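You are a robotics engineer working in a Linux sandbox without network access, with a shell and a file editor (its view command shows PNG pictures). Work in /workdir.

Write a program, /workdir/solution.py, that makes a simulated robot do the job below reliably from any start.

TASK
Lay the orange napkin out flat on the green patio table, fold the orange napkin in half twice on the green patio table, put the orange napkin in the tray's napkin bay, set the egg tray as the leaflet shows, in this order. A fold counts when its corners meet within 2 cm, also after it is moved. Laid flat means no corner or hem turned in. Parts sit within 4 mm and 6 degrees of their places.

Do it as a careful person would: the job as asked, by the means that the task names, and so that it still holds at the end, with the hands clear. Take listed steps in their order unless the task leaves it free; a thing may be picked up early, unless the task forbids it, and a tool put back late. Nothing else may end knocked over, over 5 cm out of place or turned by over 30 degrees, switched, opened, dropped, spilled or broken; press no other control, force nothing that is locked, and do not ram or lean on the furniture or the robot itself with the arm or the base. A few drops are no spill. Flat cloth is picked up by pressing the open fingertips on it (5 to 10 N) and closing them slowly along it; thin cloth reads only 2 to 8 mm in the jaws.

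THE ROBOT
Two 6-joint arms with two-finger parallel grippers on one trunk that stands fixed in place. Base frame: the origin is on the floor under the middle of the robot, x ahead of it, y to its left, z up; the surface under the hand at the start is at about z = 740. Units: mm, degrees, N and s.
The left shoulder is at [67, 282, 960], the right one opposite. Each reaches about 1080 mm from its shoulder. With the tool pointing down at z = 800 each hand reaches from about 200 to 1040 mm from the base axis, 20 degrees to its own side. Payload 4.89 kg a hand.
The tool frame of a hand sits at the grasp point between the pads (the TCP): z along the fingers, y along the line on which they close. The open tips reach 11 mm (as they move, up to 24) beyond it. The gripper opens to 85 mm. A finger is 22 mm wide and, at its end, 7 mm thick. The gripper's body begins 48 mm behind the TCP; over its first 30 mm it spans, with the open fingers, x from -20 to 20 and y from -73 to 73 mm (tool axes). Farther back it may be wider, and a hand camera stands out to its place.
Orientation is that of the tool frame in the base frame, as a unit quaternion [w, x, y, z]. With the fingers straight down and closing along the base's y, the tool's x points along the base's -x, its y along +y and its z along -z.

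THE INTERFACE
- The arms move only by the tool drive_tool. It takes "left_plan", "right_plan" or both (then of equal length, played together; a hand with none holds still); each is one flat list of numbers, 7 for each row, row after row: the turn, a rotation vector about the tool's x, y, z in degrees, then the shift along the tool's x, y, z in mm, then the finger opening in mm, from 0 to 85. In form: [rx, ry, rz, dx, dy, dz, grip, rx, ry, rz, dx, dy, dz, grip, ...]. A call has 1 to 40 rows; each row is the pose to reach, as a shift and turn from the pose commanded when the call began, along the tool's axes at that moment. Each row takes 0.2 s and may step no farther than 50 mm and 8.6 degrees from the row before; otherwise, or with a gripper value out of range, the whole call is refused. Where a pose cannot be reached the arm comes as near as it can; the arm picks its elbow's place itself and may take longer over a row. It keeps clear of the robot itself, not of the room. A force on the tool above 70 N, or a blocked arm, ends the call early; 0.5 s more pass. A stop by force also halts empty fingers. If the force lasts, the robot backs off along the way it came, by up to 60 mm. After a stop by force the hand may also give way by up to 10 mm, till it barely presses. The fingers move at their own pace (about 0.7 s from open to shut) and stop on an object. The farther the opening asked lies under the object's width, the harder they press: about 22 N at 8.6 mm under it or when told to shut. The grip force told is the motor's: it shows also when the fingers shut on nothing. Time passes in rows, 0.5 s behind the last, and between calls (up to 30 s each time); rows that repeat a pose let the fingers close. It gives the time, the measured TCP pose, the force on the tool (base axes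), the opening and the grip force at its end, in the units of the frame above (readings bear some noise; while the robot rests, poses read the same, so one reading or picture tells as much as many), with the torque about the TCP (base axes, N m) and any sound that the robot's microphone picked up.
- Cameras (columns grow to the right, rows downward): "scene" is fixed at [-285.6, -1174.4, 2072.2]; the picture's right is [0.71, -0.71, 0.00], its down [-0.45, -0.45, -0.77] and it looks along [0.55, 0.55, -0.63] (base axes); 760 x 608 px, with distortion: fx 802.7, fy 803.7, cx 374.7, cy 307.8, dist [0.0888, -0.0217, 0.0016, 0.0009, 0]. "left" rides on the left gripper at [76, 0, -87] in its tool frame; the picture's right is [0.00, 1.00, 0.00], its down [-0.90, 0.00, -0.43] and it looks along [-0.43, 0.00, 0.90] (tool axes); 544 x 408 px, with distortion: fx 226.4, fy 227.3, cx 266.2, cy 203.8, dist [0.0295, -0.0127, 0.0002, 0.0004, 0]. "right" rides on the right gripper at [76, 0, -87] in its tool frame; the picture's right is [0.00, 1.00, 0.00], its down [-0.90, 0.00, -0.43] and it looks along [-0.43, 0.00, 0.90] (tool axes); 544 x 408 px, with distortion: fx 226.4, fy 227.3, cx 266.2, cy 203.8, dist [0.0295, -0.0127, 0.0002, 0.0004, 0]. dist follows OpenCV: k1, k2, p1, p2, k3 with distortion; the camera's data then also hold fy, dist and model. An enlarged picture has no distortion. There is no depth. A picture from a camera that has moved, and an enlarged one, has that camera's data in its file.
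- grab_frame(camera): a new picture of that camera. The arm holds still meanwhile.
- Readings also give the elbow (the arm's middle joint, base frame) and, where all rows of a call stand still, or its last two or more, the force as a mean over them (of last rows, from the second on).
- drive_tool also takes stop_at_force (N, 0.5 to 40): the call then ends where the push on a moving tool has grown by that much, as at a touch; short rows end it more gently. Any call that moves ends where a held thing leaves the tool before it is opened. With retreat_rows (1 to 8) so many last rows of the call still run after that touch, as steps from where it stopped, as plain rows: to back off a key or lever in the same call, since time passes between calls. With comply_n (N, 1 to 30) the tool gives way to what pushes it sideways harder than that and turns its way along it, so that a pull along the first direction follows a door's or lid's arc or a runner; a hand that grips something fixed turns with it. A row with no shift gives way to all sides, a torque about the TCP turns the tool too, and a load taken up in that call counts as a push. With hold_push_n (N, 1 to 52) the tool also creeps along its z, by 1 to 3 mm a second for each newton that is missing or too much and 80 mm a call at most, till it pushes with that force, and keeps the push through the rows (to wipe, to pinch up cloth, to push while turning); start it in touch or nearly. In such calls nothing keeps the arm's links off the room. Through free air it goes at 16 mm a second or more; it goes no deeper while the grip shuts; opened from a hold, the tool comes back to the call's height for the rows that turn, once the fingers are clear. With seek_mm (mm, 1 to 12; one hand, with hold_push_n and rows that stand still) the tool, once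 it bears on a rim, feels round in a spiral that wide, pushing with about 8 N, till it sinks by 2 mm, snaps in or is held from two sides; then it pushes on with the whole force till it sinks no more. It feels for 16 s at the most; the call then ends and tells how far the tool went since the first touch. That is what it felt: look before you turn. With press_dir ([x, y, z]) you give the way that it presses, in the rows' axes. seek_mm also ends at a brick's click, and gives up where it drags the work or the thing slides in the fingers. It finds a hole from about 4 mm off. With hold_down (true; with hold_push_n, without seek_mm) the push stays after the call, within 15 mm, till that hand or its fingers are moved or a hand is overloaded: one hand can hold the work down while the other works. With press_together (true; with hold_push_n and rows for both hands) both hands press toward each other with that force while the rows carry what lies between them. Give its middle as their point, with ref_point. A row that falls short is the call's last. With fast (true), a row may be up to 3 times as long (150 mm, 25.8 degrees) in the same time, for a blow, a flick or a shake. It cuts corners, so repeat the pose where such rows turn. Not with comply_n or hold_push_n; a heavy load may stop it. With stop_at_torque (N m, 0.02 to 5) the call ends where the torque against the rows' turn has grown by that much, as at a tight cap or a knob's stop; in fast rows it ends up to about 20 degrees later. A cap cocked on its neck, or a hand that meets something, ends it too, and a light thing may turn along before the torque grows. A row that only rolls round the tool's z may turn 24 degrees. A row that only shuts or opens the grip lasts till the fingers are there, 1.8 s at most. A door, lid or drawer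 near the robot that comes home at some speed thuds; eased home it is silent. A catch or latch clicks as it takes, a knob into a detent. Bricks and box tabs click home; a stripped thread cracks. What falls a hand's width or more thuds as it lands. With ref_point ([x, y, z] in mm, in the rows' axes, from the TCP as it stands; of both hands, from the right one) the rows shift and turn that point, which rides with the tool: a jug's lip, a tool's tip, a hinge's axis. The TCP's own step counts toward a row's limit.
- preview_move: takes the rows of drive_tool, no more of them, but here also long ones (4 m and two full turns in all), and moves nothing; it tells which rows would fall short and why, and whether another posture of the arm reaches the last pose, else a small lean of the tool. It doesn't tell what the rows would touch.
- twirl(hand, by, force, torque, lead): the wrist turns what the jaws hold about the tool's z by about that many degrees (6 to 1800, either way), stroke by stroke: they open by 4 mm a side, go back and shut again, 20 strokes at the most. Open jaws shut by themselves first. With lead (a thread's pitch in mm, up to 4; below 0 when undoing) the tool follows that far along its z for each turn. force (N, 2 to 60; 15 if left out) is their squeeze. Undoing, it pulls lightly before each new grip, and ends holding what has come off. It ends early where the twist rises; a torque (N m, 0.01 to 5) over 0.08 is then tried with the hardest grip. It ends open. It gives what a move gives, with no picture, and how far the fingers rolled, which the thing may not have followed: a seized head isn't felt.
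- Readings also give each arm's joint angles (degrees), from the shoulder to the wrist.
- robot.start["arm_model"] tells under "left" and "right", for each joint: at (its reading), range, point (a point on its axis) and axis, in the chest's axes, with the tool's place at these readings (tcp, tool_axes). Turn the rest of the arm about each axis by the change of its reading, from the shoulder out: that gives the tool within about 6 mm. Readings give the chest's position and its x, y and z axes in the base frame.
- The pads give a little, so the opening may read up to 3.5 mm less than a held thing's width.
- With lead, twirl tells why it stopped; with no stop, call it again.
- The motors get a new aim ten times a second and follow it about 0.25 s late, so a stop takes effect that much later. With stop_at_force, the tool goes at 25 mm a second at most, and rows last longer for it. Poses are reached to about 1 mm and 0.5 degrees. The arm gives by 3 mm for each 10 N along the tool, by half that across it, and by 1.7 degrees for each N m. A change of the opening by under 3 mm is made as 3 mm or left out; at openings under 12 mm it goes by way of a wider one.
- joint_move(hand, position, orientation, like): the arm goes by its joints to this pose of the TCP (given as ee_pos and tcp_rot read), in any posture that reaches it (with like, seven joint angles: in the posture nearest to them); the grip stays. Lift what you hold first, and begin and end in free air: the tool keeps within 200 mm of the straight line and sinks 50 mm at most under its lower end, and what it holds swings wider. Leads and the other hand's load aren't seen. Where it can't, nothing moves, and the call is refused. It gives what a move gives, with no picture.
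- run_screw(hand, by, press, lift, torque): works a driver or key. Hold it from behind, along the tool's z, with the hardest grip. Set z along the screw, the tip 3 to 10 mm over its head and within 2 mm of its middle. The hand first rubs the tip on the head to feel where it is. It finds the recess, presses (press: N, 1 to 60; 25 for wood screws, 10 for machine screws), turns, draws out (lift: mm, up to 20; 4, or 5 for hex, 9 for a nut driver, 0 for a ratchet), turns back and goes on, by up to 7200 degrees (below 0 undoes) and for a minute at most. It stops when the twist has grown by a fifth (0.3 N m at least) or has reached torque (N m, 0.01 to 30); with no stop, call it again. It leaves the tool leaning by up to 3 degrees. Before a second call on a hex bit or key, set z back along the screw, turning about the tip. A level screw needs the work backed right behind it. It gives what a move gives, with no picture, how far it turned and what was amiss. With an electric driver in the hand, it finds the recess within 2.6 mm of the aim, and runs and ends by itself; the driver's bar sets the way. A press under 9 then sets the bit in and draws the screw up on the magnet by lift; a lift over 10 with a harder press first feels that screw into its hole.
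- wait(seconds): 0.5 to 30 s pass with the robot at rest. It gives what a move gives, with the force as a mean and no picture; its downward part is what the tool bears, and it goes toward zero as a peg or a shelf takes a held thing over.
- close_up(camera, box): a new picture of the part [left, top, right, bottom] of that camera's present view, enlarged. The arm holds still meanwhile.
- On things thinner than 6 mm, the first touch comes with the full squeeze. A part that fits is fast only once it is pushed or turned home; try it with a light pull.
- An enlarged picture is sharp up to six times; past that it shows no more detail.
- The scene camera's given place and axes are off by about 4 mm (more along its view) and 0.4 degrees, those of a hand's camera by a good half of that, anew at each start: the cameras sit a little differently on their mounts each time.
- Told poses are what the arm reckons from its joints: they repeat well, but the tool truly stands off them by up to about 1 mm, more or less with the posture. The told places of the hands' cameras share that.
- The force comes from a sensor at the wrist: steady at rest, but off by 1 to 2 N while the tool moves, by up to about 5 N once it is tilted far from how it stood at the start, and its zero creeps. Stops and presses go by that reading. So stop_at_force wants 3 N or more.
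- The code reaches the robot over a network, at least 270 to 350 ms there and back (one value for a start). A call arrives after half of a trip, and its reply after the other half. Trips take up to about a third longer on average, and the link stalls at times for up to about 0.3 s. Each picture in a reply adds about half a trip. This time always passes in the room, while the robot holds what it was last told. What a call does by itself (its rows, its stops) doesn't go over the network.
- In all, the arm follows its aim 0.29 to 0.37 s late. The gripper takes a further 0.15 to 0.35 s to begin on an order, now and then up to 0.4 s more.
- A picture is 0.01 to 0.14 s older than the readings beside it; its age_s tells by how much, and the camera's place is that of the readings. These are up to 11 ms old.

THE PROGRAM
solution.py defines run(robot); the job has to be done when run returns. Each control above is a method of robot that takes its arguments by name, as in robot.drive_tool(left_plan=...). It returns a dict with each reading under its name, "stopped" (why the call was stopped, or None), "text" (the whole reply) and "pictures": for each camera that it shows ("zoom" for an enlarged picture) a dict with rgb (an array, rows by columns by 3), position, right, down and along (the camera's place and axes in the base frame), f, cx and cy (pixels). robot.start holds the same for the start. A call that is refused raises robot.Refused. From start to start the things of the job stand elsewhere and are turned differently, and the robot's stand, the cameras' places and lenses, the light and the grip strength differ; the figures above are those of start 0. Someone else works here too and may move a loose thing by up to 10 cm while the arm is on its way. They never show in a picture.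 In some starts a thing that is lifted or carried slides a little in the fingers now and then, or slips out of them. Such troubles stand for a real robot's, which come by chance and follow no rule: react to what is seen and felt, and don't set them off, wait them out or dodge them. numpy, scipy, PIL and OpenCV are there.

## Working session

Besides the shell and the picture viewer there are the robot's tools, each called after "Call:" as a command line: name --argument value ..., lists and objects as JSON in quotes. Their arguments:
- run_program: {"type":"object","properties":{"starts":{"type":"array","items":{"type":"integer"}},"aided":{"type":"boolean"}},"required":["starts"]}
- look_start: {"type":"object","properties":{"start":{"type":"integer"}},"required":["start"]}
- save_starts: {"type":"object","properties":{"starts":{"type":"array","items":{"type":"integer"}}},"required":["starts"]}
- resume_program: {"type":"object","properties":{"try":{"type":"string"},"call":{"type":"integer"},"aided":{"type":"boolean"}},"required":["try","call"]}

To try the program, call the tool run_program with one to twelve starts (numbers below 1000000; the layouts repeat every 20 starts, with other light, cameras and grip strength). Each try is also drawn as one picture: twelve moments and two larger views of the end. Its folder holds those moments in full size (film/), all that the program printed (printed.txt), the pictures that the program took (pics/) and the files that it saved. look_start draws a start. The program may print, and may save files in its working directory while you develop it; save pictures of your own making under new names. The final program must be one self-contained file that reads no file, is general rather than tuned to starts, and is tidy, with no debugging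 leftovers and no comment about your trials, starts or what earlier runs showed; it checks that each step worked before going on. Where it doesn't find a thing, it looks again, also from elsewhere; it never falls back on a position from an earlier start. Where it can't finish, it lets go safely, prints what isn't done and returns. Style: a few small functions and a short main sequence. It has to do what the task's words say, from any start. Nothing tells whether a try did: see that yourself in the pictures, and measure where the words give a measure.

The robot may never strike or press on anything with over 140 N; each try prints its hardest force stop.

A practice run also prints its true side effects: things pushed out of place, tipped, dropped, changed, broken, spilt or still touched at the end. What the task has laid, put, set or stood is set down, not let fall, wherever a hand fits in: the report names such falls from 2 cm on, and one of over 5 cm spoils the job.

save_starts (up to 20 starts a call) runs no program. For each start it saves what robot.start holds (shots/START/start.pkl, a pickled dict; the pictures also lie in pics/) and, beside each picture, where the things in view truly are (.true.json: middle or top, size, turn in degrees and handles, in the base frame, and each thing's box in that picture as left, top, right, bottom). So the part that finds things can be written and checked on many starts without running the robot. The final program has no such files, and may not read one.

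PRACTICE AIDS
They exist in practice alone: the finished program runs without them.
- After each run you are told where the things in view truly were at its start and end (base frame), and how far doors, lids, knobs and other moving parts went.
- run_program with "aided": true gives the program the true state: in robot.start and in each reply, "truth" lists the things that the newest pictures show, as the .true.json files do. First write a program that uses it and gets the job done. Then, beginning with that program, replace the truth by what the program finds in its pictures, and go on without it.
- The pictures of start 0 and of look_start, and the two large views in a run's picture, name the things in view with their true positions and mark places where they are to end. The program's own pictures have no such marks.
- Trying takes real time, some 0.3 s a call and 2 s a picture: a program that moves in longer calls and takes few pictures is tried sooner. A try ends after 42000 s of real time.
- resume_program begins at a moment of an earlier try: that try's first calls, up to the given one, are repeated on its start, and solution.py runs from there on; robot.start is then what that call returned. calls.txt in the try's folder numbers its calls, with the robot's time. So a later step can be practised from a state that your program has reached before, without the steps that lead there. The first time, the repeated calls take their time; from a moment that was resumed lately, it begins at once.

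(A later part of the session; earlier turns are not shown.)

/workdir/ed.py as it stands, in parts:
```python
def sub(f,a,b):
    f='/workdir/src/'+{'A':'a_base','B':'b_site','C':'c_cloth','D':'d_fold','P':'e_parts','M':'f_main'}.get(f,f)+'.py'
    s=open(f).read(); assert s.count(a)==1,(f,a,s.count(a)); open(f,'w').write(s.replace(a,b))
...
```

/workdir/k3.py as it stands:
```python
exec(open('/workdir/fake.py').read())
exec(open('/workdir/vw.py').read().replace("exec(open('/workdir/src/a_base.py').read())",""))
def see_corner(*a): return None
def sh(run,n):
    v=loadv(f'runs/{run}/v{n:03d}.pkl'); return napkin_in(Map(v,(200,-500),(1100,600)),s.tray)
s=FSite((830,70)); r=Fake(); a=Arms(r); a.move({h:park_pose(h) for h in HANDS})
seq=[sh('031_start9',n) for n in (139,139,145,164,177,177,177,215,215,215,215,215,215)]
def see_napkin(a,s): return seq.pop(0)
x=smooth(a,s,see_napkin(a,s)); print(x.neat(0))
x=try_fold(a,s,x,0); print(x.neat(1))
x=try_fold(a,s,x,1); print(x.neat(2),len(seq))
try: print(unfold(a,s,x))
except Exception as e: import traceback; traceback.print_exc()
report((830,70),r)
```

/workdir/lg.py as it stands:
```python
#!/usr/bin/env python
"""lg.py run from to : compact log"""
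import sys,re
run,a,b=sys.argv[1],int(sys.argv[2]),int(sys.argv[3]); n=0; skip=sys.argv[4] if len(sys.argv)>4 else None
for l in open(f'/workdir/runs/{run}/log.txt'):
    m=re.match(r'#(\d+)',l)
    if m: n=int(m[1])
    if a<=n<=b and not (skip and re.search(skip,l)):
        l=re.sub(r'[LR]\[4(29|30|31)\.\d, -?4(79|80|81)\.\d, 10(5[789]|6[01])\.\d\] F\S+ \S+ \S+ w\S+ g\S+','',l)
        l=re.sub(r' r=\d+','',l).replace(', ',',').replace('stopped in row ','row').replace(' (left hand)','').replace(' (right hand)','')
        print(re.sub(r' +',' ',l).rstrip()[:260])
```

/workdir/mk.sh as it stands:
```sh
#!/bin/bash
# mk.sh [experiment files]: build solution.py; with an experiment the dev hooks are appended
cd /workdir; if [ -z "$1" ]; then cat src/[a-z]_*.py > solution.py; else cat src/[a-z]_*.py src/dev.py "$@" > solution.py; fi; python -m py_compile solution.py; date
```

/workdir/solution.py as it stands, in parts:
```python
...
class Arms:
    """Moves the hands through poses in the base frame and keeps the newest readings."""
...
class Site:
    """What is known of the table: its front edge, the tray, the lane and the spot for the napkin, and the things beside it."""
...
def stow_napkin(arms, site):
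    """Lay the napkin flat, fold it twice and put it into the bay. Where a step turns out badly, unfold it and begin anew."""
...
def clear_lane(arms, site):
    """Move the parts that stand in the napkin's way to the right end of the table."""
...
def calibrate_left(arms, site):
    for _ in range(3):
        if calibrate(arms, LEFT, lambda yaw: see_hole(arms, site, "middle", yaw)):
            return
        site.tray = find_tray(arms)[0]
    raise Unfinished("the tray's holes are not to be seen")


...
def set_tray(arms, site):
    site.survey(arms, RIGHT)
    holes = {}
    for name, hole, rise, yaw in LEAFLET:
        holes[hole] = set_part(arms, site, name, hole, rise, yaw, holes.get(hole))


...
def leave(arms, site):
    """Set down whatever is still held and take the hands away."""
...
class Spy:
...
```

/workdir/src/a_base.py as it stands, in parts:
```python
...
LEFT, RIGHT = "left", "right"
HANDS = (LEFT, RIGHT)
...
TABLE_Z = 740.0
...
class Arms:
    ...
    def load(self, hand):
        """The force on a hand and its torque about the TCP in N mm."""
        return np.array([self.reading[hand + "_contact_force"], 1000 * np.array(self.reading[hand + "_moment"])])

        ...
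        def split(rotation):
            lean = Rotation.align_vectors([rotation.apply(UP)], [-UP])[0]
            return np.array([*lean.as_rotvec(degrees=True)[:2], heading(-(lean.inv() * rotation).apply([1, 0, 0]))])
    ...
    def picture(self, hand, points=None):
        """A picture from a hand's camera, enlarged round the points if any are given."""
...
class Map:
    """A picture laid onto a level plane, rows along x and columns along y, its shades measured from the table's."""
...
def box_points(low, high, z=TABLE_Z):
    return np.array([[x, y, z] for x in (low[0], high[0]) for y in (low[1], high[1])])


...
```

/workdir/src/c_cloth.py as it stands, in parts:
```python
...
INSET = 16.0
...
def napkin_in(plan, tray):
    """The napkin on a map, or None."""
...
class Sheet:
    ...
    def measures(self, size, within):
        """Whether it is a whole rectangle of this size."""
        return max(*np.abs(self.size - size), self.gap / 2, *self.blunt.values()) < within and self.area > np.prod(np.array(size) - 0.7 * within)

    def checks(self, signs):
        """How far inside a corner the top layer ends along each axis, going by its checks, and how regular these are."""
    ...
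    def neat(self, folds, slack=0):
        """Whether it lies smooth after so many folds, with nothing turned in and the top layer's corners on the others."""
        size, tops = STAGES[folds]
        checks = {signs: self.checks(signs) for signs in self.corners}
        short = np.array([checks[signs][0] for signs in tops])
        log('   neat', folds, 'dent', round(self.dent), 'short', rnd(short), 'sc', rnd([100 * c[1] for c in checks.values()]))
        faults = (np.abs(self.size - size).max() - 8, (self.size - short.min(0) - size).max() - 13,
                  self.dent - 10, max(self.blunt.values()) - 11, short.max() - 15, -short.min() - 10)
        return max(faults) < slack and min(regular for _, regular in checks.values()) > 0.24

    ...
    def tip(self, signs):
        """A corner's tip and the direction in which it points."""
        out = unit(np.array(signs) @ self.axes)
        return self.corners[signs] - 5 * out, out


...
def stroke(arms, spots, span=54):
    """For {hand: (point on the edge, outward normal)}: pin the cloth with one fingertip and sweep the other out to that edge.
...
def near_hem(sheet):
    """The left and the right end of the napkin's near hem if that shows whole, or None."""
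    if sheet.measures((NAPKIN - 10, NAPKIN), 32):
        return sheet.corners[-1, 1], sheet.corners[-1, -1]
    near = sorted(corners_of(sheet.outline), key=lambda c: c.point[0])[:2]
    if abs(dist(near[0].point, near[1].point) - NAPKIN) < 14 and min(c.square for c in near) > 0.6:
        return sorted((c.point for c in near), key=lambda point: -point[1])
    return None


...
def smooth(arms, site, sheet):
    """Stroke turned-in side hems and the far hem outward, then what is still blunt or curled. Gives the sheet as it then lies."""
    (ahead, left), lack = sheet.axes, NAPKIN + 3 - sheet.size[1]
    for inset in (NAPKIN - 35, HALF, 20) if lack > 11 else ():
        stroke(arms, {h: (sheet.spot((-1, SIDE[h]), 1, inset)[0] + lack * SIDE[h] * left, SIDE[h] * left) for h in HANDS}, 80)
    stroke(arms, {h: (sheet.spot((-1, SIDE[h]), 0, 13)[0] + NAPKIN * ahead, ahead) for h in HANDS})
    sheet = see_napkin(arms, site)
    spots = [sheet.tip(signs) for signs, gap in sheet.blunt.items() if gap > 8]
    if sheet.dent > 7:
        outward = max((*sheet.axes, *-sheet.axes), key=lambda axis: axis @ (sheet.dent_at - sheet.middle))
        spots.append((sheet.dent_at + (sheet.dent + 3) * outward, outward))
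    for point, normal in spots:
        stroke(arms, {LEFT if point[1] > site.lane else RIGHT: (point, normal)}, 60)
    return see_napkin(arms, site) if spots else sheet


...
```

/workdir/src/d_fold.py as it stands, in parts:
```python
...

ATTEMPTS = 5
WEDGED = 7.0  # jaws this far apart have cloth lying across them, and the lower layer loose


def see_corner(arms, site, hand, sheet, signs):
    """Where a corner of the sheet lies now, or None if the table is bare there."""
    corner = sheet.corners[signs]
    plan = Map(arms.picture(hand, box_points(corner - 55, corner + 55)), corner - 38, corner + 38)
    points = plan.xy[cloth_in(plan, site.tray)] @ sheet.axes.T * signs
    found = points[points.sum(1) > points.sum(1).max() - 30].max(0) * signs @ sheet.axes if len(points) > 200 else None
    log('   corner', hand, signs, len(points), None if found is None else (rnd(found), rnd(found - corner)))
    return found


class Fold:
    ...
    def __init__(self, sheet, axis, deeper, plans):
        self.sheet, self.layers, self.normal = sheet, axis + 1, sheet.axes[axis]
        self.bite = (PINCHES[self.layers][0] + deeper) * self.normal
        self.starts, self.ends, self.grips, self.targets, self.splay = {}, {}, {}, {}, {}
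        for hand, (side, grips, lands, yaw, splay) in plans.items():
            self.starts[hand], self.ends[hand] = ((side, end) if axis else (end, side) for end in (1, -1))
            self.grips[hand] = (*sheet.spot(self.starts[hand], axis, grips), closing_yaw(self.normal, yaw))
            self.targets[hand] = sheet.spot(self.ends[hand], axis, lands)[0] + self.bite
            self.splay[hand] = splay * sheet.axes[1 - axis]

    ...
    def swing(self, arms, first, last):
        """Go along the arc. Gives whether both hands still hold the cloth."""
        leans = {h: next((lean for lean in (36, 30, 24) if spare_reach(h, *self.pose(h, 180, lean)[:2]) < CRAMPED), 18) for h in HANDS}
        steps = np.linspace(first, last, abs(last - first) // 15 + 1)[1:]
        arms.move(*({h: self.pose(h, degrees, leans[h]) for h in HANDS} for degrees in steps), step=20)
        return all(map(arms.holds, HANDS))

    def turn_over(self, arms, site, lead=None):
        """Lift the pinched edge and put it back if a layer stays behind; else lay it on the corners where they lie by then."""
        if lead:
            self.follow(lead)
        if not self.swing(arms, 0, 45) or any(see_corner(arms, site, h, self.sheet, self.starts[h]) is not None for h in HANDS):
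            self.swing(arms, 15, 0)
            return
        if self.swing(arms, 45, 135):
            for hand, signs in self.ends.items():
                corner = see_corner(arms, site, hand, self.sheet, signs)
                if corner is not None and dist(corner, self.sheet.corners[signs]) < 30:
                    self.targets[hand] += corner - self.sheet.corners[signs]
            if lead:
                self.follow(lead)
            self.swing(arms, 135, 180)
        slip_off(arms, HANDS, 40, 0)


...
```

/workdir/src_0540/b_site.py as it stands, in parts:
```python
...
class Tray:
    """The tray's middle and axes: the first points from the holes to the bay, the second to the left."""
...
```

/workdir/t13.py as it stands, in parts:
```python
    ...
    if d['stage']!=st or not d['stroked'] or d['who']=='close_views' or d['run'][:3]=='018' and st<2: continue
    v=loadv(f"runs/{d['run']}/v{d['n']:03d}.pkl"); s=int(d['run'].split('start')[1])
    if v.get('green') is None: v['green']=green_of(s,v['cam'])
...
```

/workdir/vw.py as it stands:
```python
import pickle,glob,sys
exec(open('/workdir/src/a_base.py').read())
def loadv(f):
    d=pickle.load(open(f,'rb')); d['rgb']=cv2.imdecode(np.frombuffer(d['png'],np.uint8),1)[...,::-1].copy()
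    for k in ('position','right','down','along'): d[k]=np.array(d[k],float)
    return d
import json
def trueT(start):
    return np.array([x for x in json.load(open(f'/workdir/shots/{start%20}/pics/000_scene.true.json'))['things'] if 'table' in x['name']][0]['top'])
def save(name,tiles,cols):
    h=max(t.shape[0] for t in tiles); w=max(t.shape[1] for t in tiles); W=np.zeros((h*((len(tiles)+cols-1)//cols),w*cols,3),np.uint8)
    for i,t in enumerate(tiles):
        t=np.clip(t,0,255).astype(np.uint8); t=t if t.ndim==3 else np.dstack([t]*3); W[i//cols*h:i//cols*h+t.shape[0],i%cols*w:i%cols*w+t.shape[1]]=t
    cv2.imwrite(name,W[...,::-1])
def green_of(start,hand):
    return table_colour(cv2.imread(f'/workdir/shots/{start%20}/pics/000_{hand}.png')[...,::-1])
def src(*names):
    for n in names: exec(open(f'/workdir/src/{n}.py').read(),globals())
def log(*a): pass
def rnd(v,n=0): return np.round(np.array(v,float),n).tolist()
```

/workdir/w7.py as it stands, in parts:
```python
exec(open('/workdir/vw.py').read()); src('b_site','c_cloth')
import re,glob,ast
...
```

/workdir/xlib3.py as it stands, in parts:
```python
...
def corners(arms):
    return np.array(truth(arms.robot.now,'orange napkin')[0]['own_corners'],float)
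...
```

```bash
cd /workdir && python ds.py 030 031 032 033 && cat > t14.py <<'E'
exec(open('/workdir/vw.py').read()); src('b_site','c_cloth')
def log(*a): pass
rows=[]; I=lambda v:','.join('%d'%round(x) for x in np.ravel(v))
for d in pickle.load(open('ds.pkl','rb')):
    if d['stage']!=2 or not d['stroked'] or d['run'][:3]=='030': continue
    v=loadv(f"runs/{d['run']}/v{d['n']:03d}.pkl"); s=int(d['run'].split('start')[1])
    T=trueT(s%20); tray=Tray(T[:2]+[-142,338],0,(0,0)); L=d['L']; m=L.mean(0)[:2]; bay=m[1]>T[1]+200
    sh=napkin_in(Map(v,m-300,m+300,TABLE_Z+(8 if bay else 0)),tray)
    ch={k:sh.checks(k) for k in sh.corners}
    q=max(np.linalg.norm(a-b) for a in L for b in L); q2=max(np.linalg.norm((a-b)[:2]) for a in L for b in L)
    need=next((k for k in range(0,8) if sh.neat(2,k)),9)
    rows.append((q,f"{q:.0f}/{q2:.0f} {d['run'][1:].replace('_start','/')}:{d['n']}{'B' if bay else ''} need {need} sz {I(sh.size-162)} b {I([*sh.blunt.values()])} d{sh.dent:.0f} sh {I(ch[-1,-1][0])} r{100*min(c[1] for c in ch.values()):.0f} L2 {I((L[1]-L[0])[:2])} L3 {I((L[2]-L[0])[:2])} L4 {I((L[3]-L[0])[:2])}"))
for q,r in sorted(rows): print(r)
E
python t14.py
```

```text
654 [189, 73, 115]
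13/9 32/26:346 need 0 sz -2,-1 b 3,2,11,2 d5 sh 2,3 r27 L2 -7,-1 L3 -3,-8 L4 -6,-6
13/6 33/21:252B need 0 sz -3,-1 b 4,4,4,9 d6 sh 2,-4 r33 L2 -4,1 L3 0,0 L4 2,1
14/12 33/25:215B need 0 sz -2,-5 b 3,6,5,8 d10 sh 5,-1 r33 L2 -1,1 L3 9,-6 L4 4,0
14/8 33/21:240 need 0 sz 1,-1 b 1,1,8,2 d3 sh -2,-3 r34 L2 -6,3 L3 -7,-3 L4 -6,-5
14/14 33/33:163 need 0 sz 3,2 b 6,3,7,3 d4 sh 6,9 r31 L2 2,-2 L3 8,-12 L4 8,-9
14/9 33/27:212 need 1 sz 3,3 b 2,2,12,3 d6 sh 4,11 r30 L2 0,2 L3 1,-6 L4 6,-5
15/12 31/2:306B need 0 sz 6,-1 b 8,3,9,8 d7 sh 5,0 r34 L2 -4,2 L3 8,1 L4 5,-1
15/12 31/2:308B need 0 sz 6,-1 b 6,2,8,6 d6 sh 5,0 r33 L2 -4,2 L3 8,1 L4 5,-1
15/13 33/25:203 need 0 sz 1,-1 b 3,3,3,3 d4 sh 4,2 r33 L2 -3,0 L3 9,-6 L4 1,-4
15/9 31/5:155 need 0 sz 2,2 b 3,2,6,3 d3 sh 1,-1 r33 L2 -9,-1 L3 -3,-5 L4 -2,-4
15/9 31/5:157 need 0 sz 7,6 b 2,2,3,2 d4 sh 2,0 r31 L2 -9,-1 L3 -3,-5 L4 -2,-4
15/15 33/33:175B need 1 sz -3,1 b 8,6,11,7 d10 sh 12,7 r33 L2 1,-1 L3 9,-12 L4 11,-6
16/9 31/18:212B need 0 sz -4,-5 b 6,3,5,8 d6 sh 3,-2 r32 L2 2,-1 L3 0,-3 L4 6,-7
16/9 31/18:214B need 0 sz -1,-4 b 3,2,3,7 d6 sh 2,-2 r31 L2 2,-1 L3 0,-3 L4 6,-7
16/13 32/31:185 need 9 sz 7,3 b 4,2,18,3 d8 sh 1,3 r31 L2 1,0 L3 -11,4 L4 -6,-5
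16/9 31/5:177B need 0 sz 0,-2 b 7,3,3,7 d5 sh 2,0 r33 L2 -6,-1 L3 2,-4 L4 1,-2
16/9 31/5:179B need 0 sz 2,1 b 5,3,4,6 d5 sh 3,0 r32 L2 -6,-1 L3 2,-4 L4 1,-2
16/16 32/39:309 need 2 sz 2,0 b 4,3,12,2 d6 sh 3,10 r30 L2 -9,5 L3 -15,-4 L4 -13,1
17/9 31/5:169B need 0 sz 0,-3 b 7,3,3,7 d4 sh 2,-1 r33 L2 -6,-1 L3 3,-3 L4 3,-2
17/9 31/5:171B need 0 sz 1,1 b 4,2,3,6 d6 sh 4,0 r32 L2 -6,-1 L3 3,-3 L4 3,-2
17/8 31/18:204B need 0 sz -4,-5 b 7,3,5,7 d5 sh 4,-3 r32 L2 2,-1 L3 1,-2 L4 6,-6
17/8 31/18:206B need 0 sz -2,-4 b 3,2,2,7 d6 sh 2,-3 r31 L2 2,-1 L3 1,-2 L4 6,-6
17/12 31/2:298B need 0 sz 4,0 b 8,4,9,8 d6 sh 5,1 r34 L2 -3,2 L3 9,1 L4 7,0
17/12 31/2:300B need 0 sz 6,1 b 7,2,8,7 d6 sh 6,1 r33 L2 -3,2 L3 9,1 L4 7,0
18/13 31/2:283 need 0 sz 7,5 b 9,3,9,4 d7 sh 6,0 r34 L2 -5,0 L3 7,0 L4 7,-5
18/13 31/2:285 need 3 sz 11,6 b 8,1,9,5 d7 sh 7,0 r33 L2 -5,0 L3 7,0 L4 7,-5
18/14 31/12:218B need 1 sz -2,-1 b 5,5,9,7 d9 sh 15,-1 r32 L2 -1,0 L3 6,-8 L4 12,-5
18/14 31/12:220B need 1 sz -1,-1 b 5,5,10,6 d10 sh 15,-1 r31 L2 -1,0 L3 6,-8 L4 12,-5
19/17 33/28:328 need 0 sz 4,2 b 10,3,9,3 d4 sh 13,1 r32 L2 -9,-2 L3 2,-15 L4 2,-13
19/15 33/37:344 need 0 sz 3,2 b 2,4,10,4 d4 sh -1,-2 r34 L2 -1,-4 L3 2,-15 L4 4,-14
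20/15 33/38:164B need 0 sz -5,1 b 7,4,5,7 d7 sh 2,5 r32 L2 -1,-1 L3 5,-14 L4 7,-10
20/17 32/20:304 need 7 sz 12,3 b 4,3,17,3 d8 sh -2,4 r31 L2 3,-1 L3 -10,0 L4 -13,-6
20/20 33/32:176 need 9 sz 2,9 b 13,2,4,9 d6 sh -8,-15 r28 L2 5,0 L3 6,-8 L4 -4,9
20/16 31/12:210B need 2 sz -3,1 b 5,5,9,7 d8 sh 17,1 r32 L2 -1,1 L3 6,-7 L4 14,-4
20/16 31/12:212B need 2 sz -2,1 b 7,4,9,6 d10 sh 17,3 r31 L2 -1,1 L3 6,-7 L4 14,-4
21/18 31/12:195 need 9 sz 3,0 b 5,4,3,2 d5 sh -19,3 r31 L2 -2,1 L3 6,-7 L4 15,-4
21/18 31/12:197 need 5 sz 6,3 b 4,3,4,2 d5 sh 19,3 r31 L2 -2,1 L3 6,-7 L4 15,-4
22/15 31/10:181 need 0 sz 8,1 b 10,2,10,4 d5 sh 11,0 r34 L2 -6,1 L3 8,-1 L4 9,0
22/15 31/10:183 need 3 sz 11,5 b 9,2,8,4 d6 sh 12,1 r33 L2 -6,1 L3 8,-1 L4 9,0
22/16 31/10:203B need 1 sz 4,-2 b 10,3,11,9 d7 sh 12,3 r33 L2 -2,1 L3 13,0 L4 14,3
22/16 31/10:205B need 0 sz 4,0 b 9,1,11,8 d5 sh 12,3 r32 L2 -2,1 L3 13,0 L4 14,3
22/19 33/38:152 need 0 sz 2,6 b 3,3,4,3 d3 sh 2,0 r32 L2 -4,-1 L3 -2,-19 L4 1,-19
22/20 31/7:238 need 0 sz 4,1 b 4,4,8,6 d5 sh 13,4 r32 L2 2,-1 L3 5,-13 L4 19,-5
22/20 31/7:240 need 1 sz 8,6 b 2,3,7,4 d5 sh 14,6 r30 L2 2,-1 L3 5,-13 L4 19,-5
22/18 31/13:285B need 9 sz 8,-2 b 9,7,9,16 d5 sh -19,3 r32 L2 0,6 L3 9,-6 L4 18,3
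22/18 31/13:287B need 9 sz 3,4 b 10,4,6,15 d5 sh -18,3 r31 L2 0,6 L3 9,-6 L4 18,3
23/18 31/13:277B need 9 sz 4,0 b 10,7,7,16 d4 sh -18,2 r32 L2 0,6 L3 10,-6 L4 18,2
23/18 31/13:279B need 9 sz 5,3 b 10,4,7,15 d6 sh -19,2 r32 L2 0,6 L3 10,-6 L4 18,2
24/17 31/10:195B need 0 sz 4,-4 b 8,2,11,9 d5 sh 12,0 r33 L2 -2,2 L3 13,3 L4 15,5
24/17 31/10:197B need 1 sz 4,0 b 7,1,11,8 d6 sh 10,3 r32 L2 -2,2 L3 13,3 L4 15,5
24/18 31/13:263 need 9 sz 2,2 b 6,2,7,3 d4 sh -18,7 r29 L2 -2,7 L3 3,-9 L4 16,4
24/18 31/13:265 need 5 sz 7,6 b 5,2,7,2 d6 sh 19,8 r29 L2 -2,7 L3 3,-9 L4 16,4
25/24 32/35:205 need 6 sz 12,2 b 8,2,16,2 d9 sh -4,4 r32 L2 7,-3 L3 -14,-9 L4 -17,-6
25/22 32/24:267 need 9 sz 17,13 b 2,6,23,6 d10 sh -2,-3 r33 L2 -2,-1 L3 -16,-11 L4 -21,-8
26/24 31/7:252B need 3 sz 2,-5 b 13,4,6,9 d8 sh 17,-1 r33 L2 3,0 L3 9,-12 L4 23,-8
26/24 31/7:254B need 3 sz 3,0 b 12,2,5,7 d11 sh 18,-2 r32 L2 3,0 L3 9,-12 L4 23,-8
26/24 31/7:260B need 4 sz 0,-3 b 12,4,5,7 d12 sh 18,-2 r33 L2 4,-1 L3 9,-12 L4 23,-8
26/24 31/7:262B need 4 sz 2,1 b 11,3,5,7 d12 sh 18,-1 r32 L2 4,-1 L3 9,-12 L4 23,-8
27/27 33/36:250 need 3 sz 0,9 b 13,2,8,3 d3 sh 2,10 r32 L2 -9,2 L3 7,-20 L4 -3,-6
27/24 32/23:196 need 9 sz 17,-1 b 1,4,5,10 d13 sh -5,-3 r31 L2 -10,-5 L3 -20,-4 L4 3,1
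28/28 33/28:163 need 0 sz 1,8 b 9,2,7,3 d4 sh -1,7 r33 L2 -3,2 L3 9,-23 L4 -1,-14
30/29 33/28:176B need 4 sz 2,7 b 14,5,7,11 d7 sh 3,11 r33 L2 -1,1 L3 16,-23 L4 8,-12
31/30 32/26:179 need 9 sz 15,3 b 7,3,18,4 d10 sh 4,13 r32 L2 -12,6 L3 -30,1 L4 -28,7
35/35 32/28:298 need 9 sz 18,3 b 5,4,20,3 d8 sh 0,1 r29 L2 -17,4 L3 -35,-4 L4 -28,-3
38/36 31/8:269 need 7 sz 14,0 b 9,5,7,3 d5 sh -6,-3 r31 L2 -31,2 L3 -21,-17 L4 4,9
38/36 31/8:271 need 9 sz 19,1 b 9,4,4,2 d4 sh -6,-2 r29 L2 -31,2 L3 -21,-17 L4 4,9
38/37 31/8:283B need 9 sz 13,-2 b 10,5,5,28 d6 sh -4,1 r30 L2 -27,-2 L3 -18,-19 L4 6,9
38/37 31/8:285B need 9 sz 13,0 b 10,11,4,27 d6 sh -5,0 r30 L2 -27,-2 L3 -18,-19 L4 6,9
38/37 31/8:291B need 9 sz 14,-2 b 10,10,5,27 d5 sh -5,-1 r29 L2 -29,-1 L3 -18,-18 L4 5,11
38/37 31/8:293B need 9 sz 14,0 b 10,10,3,26 d5 sh -4,-2 r30 L2 -29,-1 L3 -18,-18 L4 5,11
39/39 31/9:215 need 9 sz 2,21 b 25,2,6,5 d8 sh 9,-10 r29 L2 14,-1 L3 32,-22 L4 8,7
39/39 31/9:217 need 9 sz 9,25 b 25,1,7,3 d10 sh 8,-10 r27 L2 14,-1 L3 32,-22 L4 8,7
41/41 31/9:243B need 9 sz 5,16 b 19,2,1,18 d11 sh 3,-16 r30 L2 16,0 L3 35,-22 L4 8,3
41/41 31/9:245B need 9 sz 2,16 b 19,2,1,10 d11 sh 3,-16 r29 L2 16,0 L3 35,-22 L4 8,3
41/41 31/9:251B need 9 sz 16,17 b 20,3,1,11 d17 sh 2,-16 r30 L2 16,-1 L3 35,-22 L4 7,4
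41/41 31/9:253B need 9 sz 2,17 b 19,2,1,10 d12 sh 3,-16 r29 L2 16,-1 L3 35,-22 L4 7,4
44/38 31/9:229B need 9 sz 0,18 b 21,3,1,7 d13 sh 4,-15 r30 L2 16,1 L3 35,-15 L4 9,5
62/61 31/16:214B need 9 sz 0,-6 b 7,7,11,25 d5 sh 3,8 r8 L2 4,3 L3 9,-10 L4 25,49
62/61 31/16:216B need 9 sz 0,-5 b 6,3,9,24 d5 sh 3,8 r8 L2 4,3 L3 9,-10 L4 25,49
63/62 31/16:222B need 9 sz 0,-5 b 7,8,12,25 d5 sh 3,8 r8 L2 3,2 L3 8,-12 L4 24,48
63/62 31/16:224B need 9 sz -1,-5 b 6,3,8,25 d4 sh 2,8 r8 L2 3,2 L3 8,-12 L4 24,48
63/63 31/16:200 need 9 sz 1,0 b 4,5,9,3 d3 sh 1,-1 r16 L2 3,2 L3 4,-14 L4 28,44
63/63 31/16:202 need 9 sz 4,2 b 4,6,9,2 d4 sh 3,11 r10 L2 3,2 L3 4,-14 L4 28,44
88/88 32/34:316 need 9 sz 8,14 b 5,4,4,5 d17 sh 5,8 r6 L2 -11,4 L3 -15,-23 L4 -18,65
104/104 32/23:335 need 9 sz 1,5 b 2,2,19,3 d7 sh 1,4 r25 L2 -1,2 L3 -8,-13 L4 46,76
122/122 33/30:292 need 9 sz 2,7 b 4,3,15,3 d5 sh 8,-12 r20 L2 -1,5 L3 -2,-12 L4 52,97
152/152 33/37:216 need 9 sz 3,55 b 28,17,64,40 d27 sh 6,4 r11 L2 99,115 L3 10,3 L4 98,78
152/152 33/30:179 need 9 sz 3,5 b 5,3,15,3 d5 sh 11,-7 r23 L2 -5,1 L3 -7,-10 L4 87,109
158/158 31/1:212B need 9 sz 2,-2 b 10,1,3,16 d8 sh 6,0 r19 L2 1,1 L3 4,-9 L4 117,102
158/158 31/1:214B need 9 sz 5,1 b 9,1,5,15 d7 sh 6,1 r18 L2 1,1 L3 4,-9 L4 117,102
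159/159 31/1:220B need 9 sz 1,-2 b 9,1,8,15 d9 sh 6,0 r20 L2 1,1 L3 4,-9 L4 117,103
159/159 31/1:222B need 9 sz 4,2 b 8,1,3,14 d8 sh 5,0 r18 L2 1,1 L3 4,-9 L4 117,103
166/166 31/18:190 need 9 sz 1,-4 b 5,2,10,4 d2 sh 4,-9 r13 L2 2,-1 L3 2,-6 L4 109,121
166/166 31/18:192 need 9 sz 6,-1 b 4,1,7,3 d3 sh 4,-9 r14 L2 2,-1 L3 2,-6 L4 109,121
174/174 31/1:198 need 9 sz 2,2 b 2,2,8,5 d7 sh 1,3 r11 L2 0,2 L3 1,-13 L4 112,121
174/174 31/1:200 need 9 sz 9,8 b 2,1,5,9 d7 sh 2,4 r10 L2 0,2 L3 1,-13 L4 112,121
```

```bash
cd /workdir && for r in 22:100:240 36:40:180 27:213:316; do IFS=: read s a b <<< "$r"; echo == $s; ./lg.py 033_start$s $a $b | grep -E "sheet|tail|neighbour|^#[0-9]+ (lay_across|slide_off|stroke|lay_tail)|close_up" | awk '/^#/{if($2=="see_napkin"){n=$1; o=$(NF-1)} else if($2!=p){printf "%s ",$2}; p=$2; next} /sheet/{print n,o,$2,$6,$8;next} {print "     ",$0}' | cut -c1-130; done
```

```text
== 22
lay_across slide_off #113 0.97 [317,321] 29 [1,28,2,10]
#123 0.97 [312,320] 33 [3,32,3,10]
#133 0.95 [309,323] 33 [5,33,2,10]
lay_tail #142 0.5 [235,303] 102 [39,81,40,5]
       tail [418,120] 133 [136,62] 354
lay_tail #147 0.51 [185,332] 63 [61,13,17,12]
       tail [438,101] 129 [132,57] 372
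#151 0.56 [185,330] 62 [61,13,18,12]
lay_tail #160 0.5 [256,285] 85 [64,50,44,1]
       tail [422,132] 129 [168,23] 342
lay_tail #165 0.39 [180,309] 76 [36,41,45,53]
       tail [393,138] 126 [100,22] 340
#169 0.41 [177,304] 77 [35,32,43,57]
lay_tail #178 0.38 [142,325] 47 [14,14,19,8]
       tail [431,106] 134 [59,41] 368
lay_tail #183 0.47 [170,324] 76 [61,7,15,13]
       tail [532,113] 127 [29,25] 370
#187 0.51 [170,327] 76 [62,15,16,11]
lay_tail #196 0.48 [225,326] 102 [24,40,27,39]
       tail [436,105] 139 [163,15] 366
lay_tail #201 0.45 [190,329] 85 [33,19,68,1]
       tail [403,95] 110 [80,27] 379
lay_across slide_off #211 0.54 [303,306] 188 [2,28,17,137]
       neighbour [383,125] 82 [281,288] 297
lay_across slide_off #223 0.96 [319,319] 21 [13,4,3,4]
stroke #231 0.97 [319,319] 19 [13,4,5,3]
stroke #237 0.98 [319,318] 10 [9,4,5,3]
== 36
survey #45 0.31 [206,195] 60 [15,52,11,5]
#53 0.29 [213,189] 62 [19,55,14,12]
lay_tail #62 0.29 [139,226] 37 [30,25,10,12]
       tail [491,178] 125 [32,72] 247
lay_tail #67 0.32 [182,321] 89 [21,11,4,30]
#71 0.33 [177,299] 84 [17,14,4,55]
#79 0.33 [175,284] 79 [8,15,4,49]
lay_tail #88 0.47 [192,321] 65 [64,17,59,25]
       tail [491,77] 117 [139,16] 348
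lay_across slide_off #98 0.5 [235,390] 138 [94,102,8,24]
       neighbour [444,72] 93 [54,259] 286
lay_across slide_off #110 0.65 [294,294] 63 [21,14,2,6]
lay_tail #119 0.33 [151,321] 69 [12,32,26,4]
       tail [472,53] 92 [26,49] 371
lay_across slide_off #129 0.42 [201,401] 130 [50,94,52,3]
       neighbour [504,47] 89 [248,158] 264
lay_across slide_off #141 0.86 [311,307] 39 [1,22,9,1]
#151 0.85 [304,306] 34 [4,17,11,2]
lay_across slide_off #165 0.97 [312,314] 12 [8,1,3,3]
stroke #173 0.98 [316,315] 12 [7,0,2,2]
stroke #179 0.98 [316,315] 12 [7,1,2,2]
== 27
lay_tail #221 0.42 [173,343] 87 [24,39,76,57]
       tail [438,120] 96 [50,187] 371
lay_across slide_off #231 0.58 [270,317] 147 [8,6,83,11]
       neighbour [490,162] 91 [253,306] 263
lay_across slide_off #243 0.84 [310,306] 23 [6,16,6,3]
#253 0.83 [305,307] 24 [13,13,5,2]
lay_tail #262 0.39 [162,338] 92 [66,29,14,6]
       tail [636,106] 119 [168,20] 378
lay_across slide_off #272 0.49 [221,390] 137 [126,102,6,1]
       neighbour [532,114] 117 [240,21] 261
lay_across slide_off #284 0.89 [317,291] 14 [5,3,5,7]
stroke #310 0.96 [312,319] 11 [4,3,5,3]
stroke #316 0.96 [313,319] 10 [5,3,5,5]
```

```bash
cd /workdir && cp -r src src_0800 && cat > p2.py <<'E'
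from ed import *
sub('D','''def see_corner(arms, site, hand, sheet, signs):
    """Where a corner of the sheet lies now, or None if the table is bare there."""
    corner = sheet.corners[signs]
    plan = Map(arms.picture(hand, box_points(corner - 55, corner + 55)), corner - 38, corner + 38)
''','''def see_corner(arms, site, hand, sheet, signs, inward=(0, 0)):
    """Where a corner of the sheet lies now, or None if the table is bare there and so far inward."""
    corner = sheet.corners[signs]
    low, high = corner + np.minimum(inward, 0) - 38, corner + np.maximum(inward, 0) + 38
    plan = Map(arms.picture(hand, box_points(low - 17, high + 17)), low, high)
''')
sub('D','''        if not self.swing(arms, 0, 45) or any(see_corner(arms, site, h, self.sheet, self.starts[h]) is not None for h in HANDS):
''','''        behind = (see_corner(arms, site, h, self.sheet, self.starts[h], (45, -6) if h == lead else (0, 0)) for h in HANDS)
        if not self.swing(arms, 0, 45) or any(corner is not None for corner in behind):
''')
sub('D','''[0] + self.bite''','''[0] + self.bite + ROLL[axis] * self.normal''')
sub('D','''ATTEMPTS = 5
''','''ATTEMPTS = 5
ROLL = (1, 8)  # how far each fold's upper half creeps on as its crease settles
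''')
sub('C','''max(self.blunt.values()) - 11,''','''max(self.blunt.values()) - 11 - folds,''')
sub('C','''checks.values()) > 0.24''','''checks.values()) > 0.26''')
sub('C','''        return max(*np.abs(self.size - size), self.gap / 2, *self.blunt.values()) < within and self.area > np.prod(np.array(size) - 0.7 * within)
''','''        off = max(*np.abs(self.size - size), self.gap / 2, 0.75 * max(self.blunt.values()))
        return off < within and self.area > np.prod(np.array(size) - 0.7 * within)
''')
sub('C','''        return sheet.corners[-1, 1], sheet.corners[-1, -1]
''','''        return [sheet.corners[-1, side] + max(0, 1.4 * sheet.blunt[-1, side] - INSET) * sheet.axes[0] for side in (1, -1)]
''')
sub('C','''    spots = [sheet.tip(signs) for signs, gap in sheet.blunt.items() if gap > 8]
''','''    spots = [(*sheet.tip(signs), gap) for signs, gap in sheet.blunt.items() if gap > 8]
''')
sub('C','''(sheet.dent + 3) * outward, outward))
    for point, normal in spots:
        stroke(arms, {LEFT if point[1] > site.lane else RIGHT: (point, normal)}, 60)
''','''(sheet.dent + 3) * outward, outward, sheet.dent))
    for point, normal, gap in spots:
        stroke(arms, {LEFT if point[1] > site.lane else RIGHT: (point, normal)}, int(np.clip(2 * gap + 28, 60, 86)))
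''')
E
PYTHONPATH=. python p2.py && python k3.py 2>&1 | tail -5; cat e14.py; cat src/b_site.py
```

```text
False
False
False 4
None
(830, 70)
SIG={(661.4, 318.4, 1016.4): 0, (642.9, 143.5, 979.0): 1, (655.6, 328.9, 1056.8): 2, (672.7, 306.1, 1072.4): 3, (613.9, 310.4, 990.2): 4, (543.1, 138.9, 1015.9): 5, (552.1, 95.3, 1077.9): 6, (627.2, 311.7, 995.7): 7, (541.4, 351.0, 1037.6): 8, (686.5, 239.6, 998.1): 9, (615.8, 383.3, 997.6): 10, (530.6, 181.1, 1079.8): 11, (676.9, 254.5, 1052.2): 12, (554.4, 79.7, 1001.2): 13, (550.3, 231.7, 1052.6): 14, (576.0, 162.8, 1059.8): 15, (561.5, 323.3, 1031.6): 16, (645.3, 361.6, 1061.3): 17, (696.1, 243.6, 979.9): 18, (671.6, 174.3, 1019.0): 19}
FOLD_TOLERANCE=20.; ATTEMPTS=2
def SNAP(arms): pass
def run(robot):
    s=SIG[min(SIG,key=lambda k:np.linalg.norm(np.array(k)-robot.start['left_ee_pos']))]
    robot=Spy(robot); arms=Arms(robot); T=true_T(robot.start); site=None
    i=[0,2,10,12,13,16,18,19,3,5,6,9].index(s)
    PINCHES[2]=((29,1.7,14),(33,1.7,14))[i%2]
    log('start',s,T,PINCHES)
    def guarded(name,f,limit):
        robot.limit=_t.time()-robot.t0+limit
        try: f(); print(name,'ok',end='; ')
        except Unfinished as e: log('UNFINISHED',e); print(name,e,end='; ')
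        except Exception:
            import traceback; log(traceback.format_exc()); print(name,'crash',end='; ')
        robot.limit=1e9
    site=Site(arms); log('site',rnd(site.tray.middle-T[:2],1),heading(site.tray.axes[0]),site.front-T[0])
    guarded('clear',lambda:(calibrate_left(arms,site),clear_lane(arms,site)),1200); log('cal',arms.mount_error)
    guarded('napkin',lambda:stow_napkin(arms,site),4200); leave(arms,site)
    guarded('tray',lambda:set_tray(arms,site),2000); leave(arms,site)
    c=site.tray.spot((-60,0))
    arms.bring(LEFT,(at(c+[-110,0],960),tool(0,20,0),OPEN)); arms.picture(LEFT,np.array([at(c+[x,y],z) for x in (-100,200) for y in (-120,120) for z in (720,850)]))
    log('END',[(t['name'],rnd(np.array(t['centre'])-at(T[:2]+[-142,338],0)),t['tilt']) for t in robot.last_truth.get('truth') or [] if 'tilt' in t])


# ---------------------------------------------------------------- the table and the tray

TRAY_HALF, BAY_HALF = np.array([173.0, 112.0]), 103.0
TRAY_RIM_Z, INSERT_Z, TRAY_FLOOR_Z = 766.0, 758.0, 746.0
LOOK_Z = 890.0
COLOURS = {  # the height at which a colour mostly shows, the least width of a part of it, and its test
    "blue": (782, 26, lambda m: m.blue - m.red > 0.25),
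    "pale": (776, 24, lambda m: (m.red > 0.08) & (m.red < 0.33) & (m.blue > 0.0) & (m.light > -0.03)),
    "dark": (786, 14, lambda m: (m.red > 0.09) & (m.red < 0.3) & (m.blue > 0.06) & (m.light < -0.08)),
    "ochre": (768, 26, lambda m: (m.red - m.blue > 0.4) & (m.red < 0.6) & (m.blue < -0.12)
              | (m.red > 0.12) & (m.red < 0.4) & (m.blue < -0.02) & (m.light > 0.12) | (m.red > 0.3) & (m.light < -0.9)),
}


class Tray:
    """The tray's middle and axes: the first points from the holes to the bay, the second to the left."""

    def __init__(self, point, turn, offset):
        self.axes = np.array([direction(turn), direction(turn + 90)])
        self.middle = point - np.asarray(offset) @ self.axes
        self.bay = self.spot((61, 0))

    def spot(self, offset):
        return self.middle + np.asarray(offset) @ self.axes

    def covers(self, xy, margin=0):
        return (np.abs((xy - self.middle) @ self.axes.T) < TRAY_HALF + margin).all(-1)


class Thing:
    """Something small that stands about, as far as an overview tells."""

    def __init__(self, colour, xy):
        self.colour, self.xy, self.floor, self.top = colour, xy, TABLE_Z, TABLE_Z + 57
        self.kind, self.placed, self.likeness = None, False, {}


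class Site:
    """What is known of the table: its front edge, the tray, the lane and the spot for the napkin, and the things beside it."""

    def __init__(self, arms):
        self.things = []
        self.tray, self.front = find_tray(arms)
        self.lane = self.tray.middle[1] - 328
        self.spread = np.array([0.88 * self.front + 246, self.lane])

    def survey(self, arms, hand, shift=(0, 0)):
        """Look over one hand's part of the table and note anew what stands there."""
        low, high = np.array([[-20, -640], [520, 230]] if hand == RIGHT else [[-20, -330], [520, 600]]) + [self.front, self.lane]
        target = np.array([self.front + 225, self.lane + (-260 if hand == RIGHT else 160)]) + shift
        arms.bring(hand, look_pose(arms, hand, at(target, TABLE_Z), 560))
        self.note(arms.picture(hand, box_points((low[0], target[1] - 340), (high[0], target[1] + 340))), low, high)

    def note(self, view, low, high):
        self.things = [thing for thing in self.things if thing.placed]
        self.ground = Map(view, low, high, cell=2.0)
        free = morph(self.ground.table, cv2.MORPH_CLOSE, 5)
        for thing, outline in things_in(view, low, high, self.tray):
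            if all(dist(thing.xy, other.xy) > 30 for other in self.things if other.placed):
                self.things.append(thing)
                free |= morph(self.ground.filled(outline), cv2.MORPH_DILATE, 13) & ~self.tray.covers(self.ground.xy)
        self.distance = 2 * cv2.distanceTransform(np.pad(morph(free, cv2.MORPH_CLOSE, 5), 1).astype(np.uint8), cv2.DIST_L2, 5)[1:-1, 1:-1]

    def room(self, xy, but=None):
        """How far a point of the table is from whatever else is there."""
        row, column = np.clip((xy - self.ground.low) / 2, 0, np.array(self.distance.shape) - 1).astype(int)
        return min([self.distance[row, column]] + [dist(xy, thing.xy) - 24 for thing in self.things if thing is not but])

    def highest(self, xy, but):
        """The top of the highest thing near a point."""
        return max([TRAY_RIM_Z] + [thing.top for thing in self.things if thing is not but and dist(xy, thing.xy) < 95])

    def free_spot(self, thing, near, room, allowed):
        """The allowed spot with so much room that lies nearest to a point; failing that, a tighter one."""
        spots = [xy for xy in self.ground.xy[::7, ::7].reshape(-1, 2) if allowed(xy)]
        if not spots:
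            raise Unfinished("there is no room on the table")
        return min(spots, key=lambda xy: dist(xy, near) + 25 * max(0, room - self.room(xy, thing)))


def things_in(view, low, high, tray):
    """The small coloured things that a view shows on the table or in the tray, each with its outline on the table."""
    for colour, (z, least, test) in COLOURS.items():
        plan = Map(view, low, high, z, 1.5)
        over_table, bare = onto(view, at(plan.xy, z), TABLE_Z)[..., 0] > low[0] + 26, plan.table | (plan.red - plan.blue > 0.85) & (colour != "ochre")
        for outline in plan.pieces(morph(test(plan), cv2.MORPH_OPEN, 5), least):
            middle, short, long, _ = box_of(outline)
            if long > 85 or short < least or not low[0] + 32 < middle[0] < high[0] - 42:
                continue
            inside = plan.filled(outline)
            ring = morph(inside, cv2.MORPH_DILATE, 15) & ~morph(inside, cv2.MORPH_DILATE, 7) & over_table
            if bare[ring].sum() > max(0.45 * ring.sum(), 100) or (tray.covers(middle, -10) and colour != "ochre"):
                thing, hollow = Thing(colour, middle), (plan.light[inside] < -0.7).mean()
                thing.likeness = {"egg": short - 37, "salt": 37 - short, "honey": hollow - 0.05, "lid": 0.05 - hollow}
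                yield thing, onto(view, at(outline, z), TABLE_Z)


def tray_in(view):
    """The tray, found by its dark insert, or None."""
    plan = Map(view, (200, -150), (1100, 750), INSERT_Z, 1.5)
    insert = morph((plan.red > 0.28) & (plan.blue > -0.07) & (plan.light < 0.05), cv2.MORPH_OPEN, 3)
    for outline in plan.blobs(morph(insert, cv2.MORPH_CLOSE, 3), 11000):
        middle, short, long, turn = box_of(outline)
        if abs(short - 122) < 22 and abs(long - 206) < 22:
            return Tray(middle, turn % 180 - 90, (-103, 0))
    return None


def find_tray(arms):
    """The tray, from afar and then from near by, and the x of the table's front edge."""
    for target in ((530, 320), (700, 320), (480, 200), (620, 480)):
        arms.bring(LEFT, look_pose(arms, LEFT, at(target, TABLE_Z), 580))
        tray = tray_in(arms.picture(LEFT))
        if tray:
            arms.go(LEFT, *look_pose(arms, LEFT, at(tray.spot((-130, 0)), TABLE_Z), 360))
            view = arms.picture(LEFT)
            tray = tray_in(view) or tray
            ground = Map(view, tray.middle - [400, 330], tray.middle - [150, 120])
            rows = morph(ground.table, cv2.MORPH_CLOSE, 9).mean(1) > 0.3
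            return tray, ground.xy[np.flatnonzero(~rows).max(initial=0), 0, 0] + 4
    raise Unfinished("the tray is not to be seen")


def look_down(arms, hand, xy, yaw):
    """An enlarged picture from straight above a point, or from as nearly above it as the arm reaches."""
    rotation = tool(yaw)
    position = at(xy - rotation.apply(arms.mount[hand]["position"] - arms.mount_error[hand])[:2], LOOK_Z)
    while spare_reach(hand, position) < 12:
        position -= 10 * at(unit((position - arm_base(hand))[:2]), 0)
    arms.bring(hand, (position, rotation, None if arms.holds(hand) else OPEN))
    return arms.picture(hand, box_points(xy - 55, xy + 55, TABLE_Z + 35))


def calibrate(arms, hand, measure):
    """Measure one spot with the hand turned both ways: half the difference is the camera's offset on its mount."""
    first, second = measure(90), measure(-90)
    if first is None or second is None or dist(first, second) > 16:
        return False
    arms.mount_error[hand] += tool(90).inv().apply(at((first - second) / 2, 0))
    return True
```

```bash
cd /workdir && cat > e17.py <<'E'
def run(robot):
    robot=Spy(robot); arms=Arms(robot); site=None
    try:
        site=Site(arms); calibrate_left(arms,site); clear_lane(arms,site)
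        robot.limit=7500
        stow_napkin(arms,site); robot.limit=1e9; print('napkin done',robot.n)
        set_tray(arms,site); print('done')
    except Unfinished as e: log('UNFINISHED',e); print(e)
    robot.limit=1e9; leave(arms,site)
E
./mk.sh e17.py; python -m py_compile solution.py
```

```text
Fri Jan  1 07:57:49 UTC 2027
```

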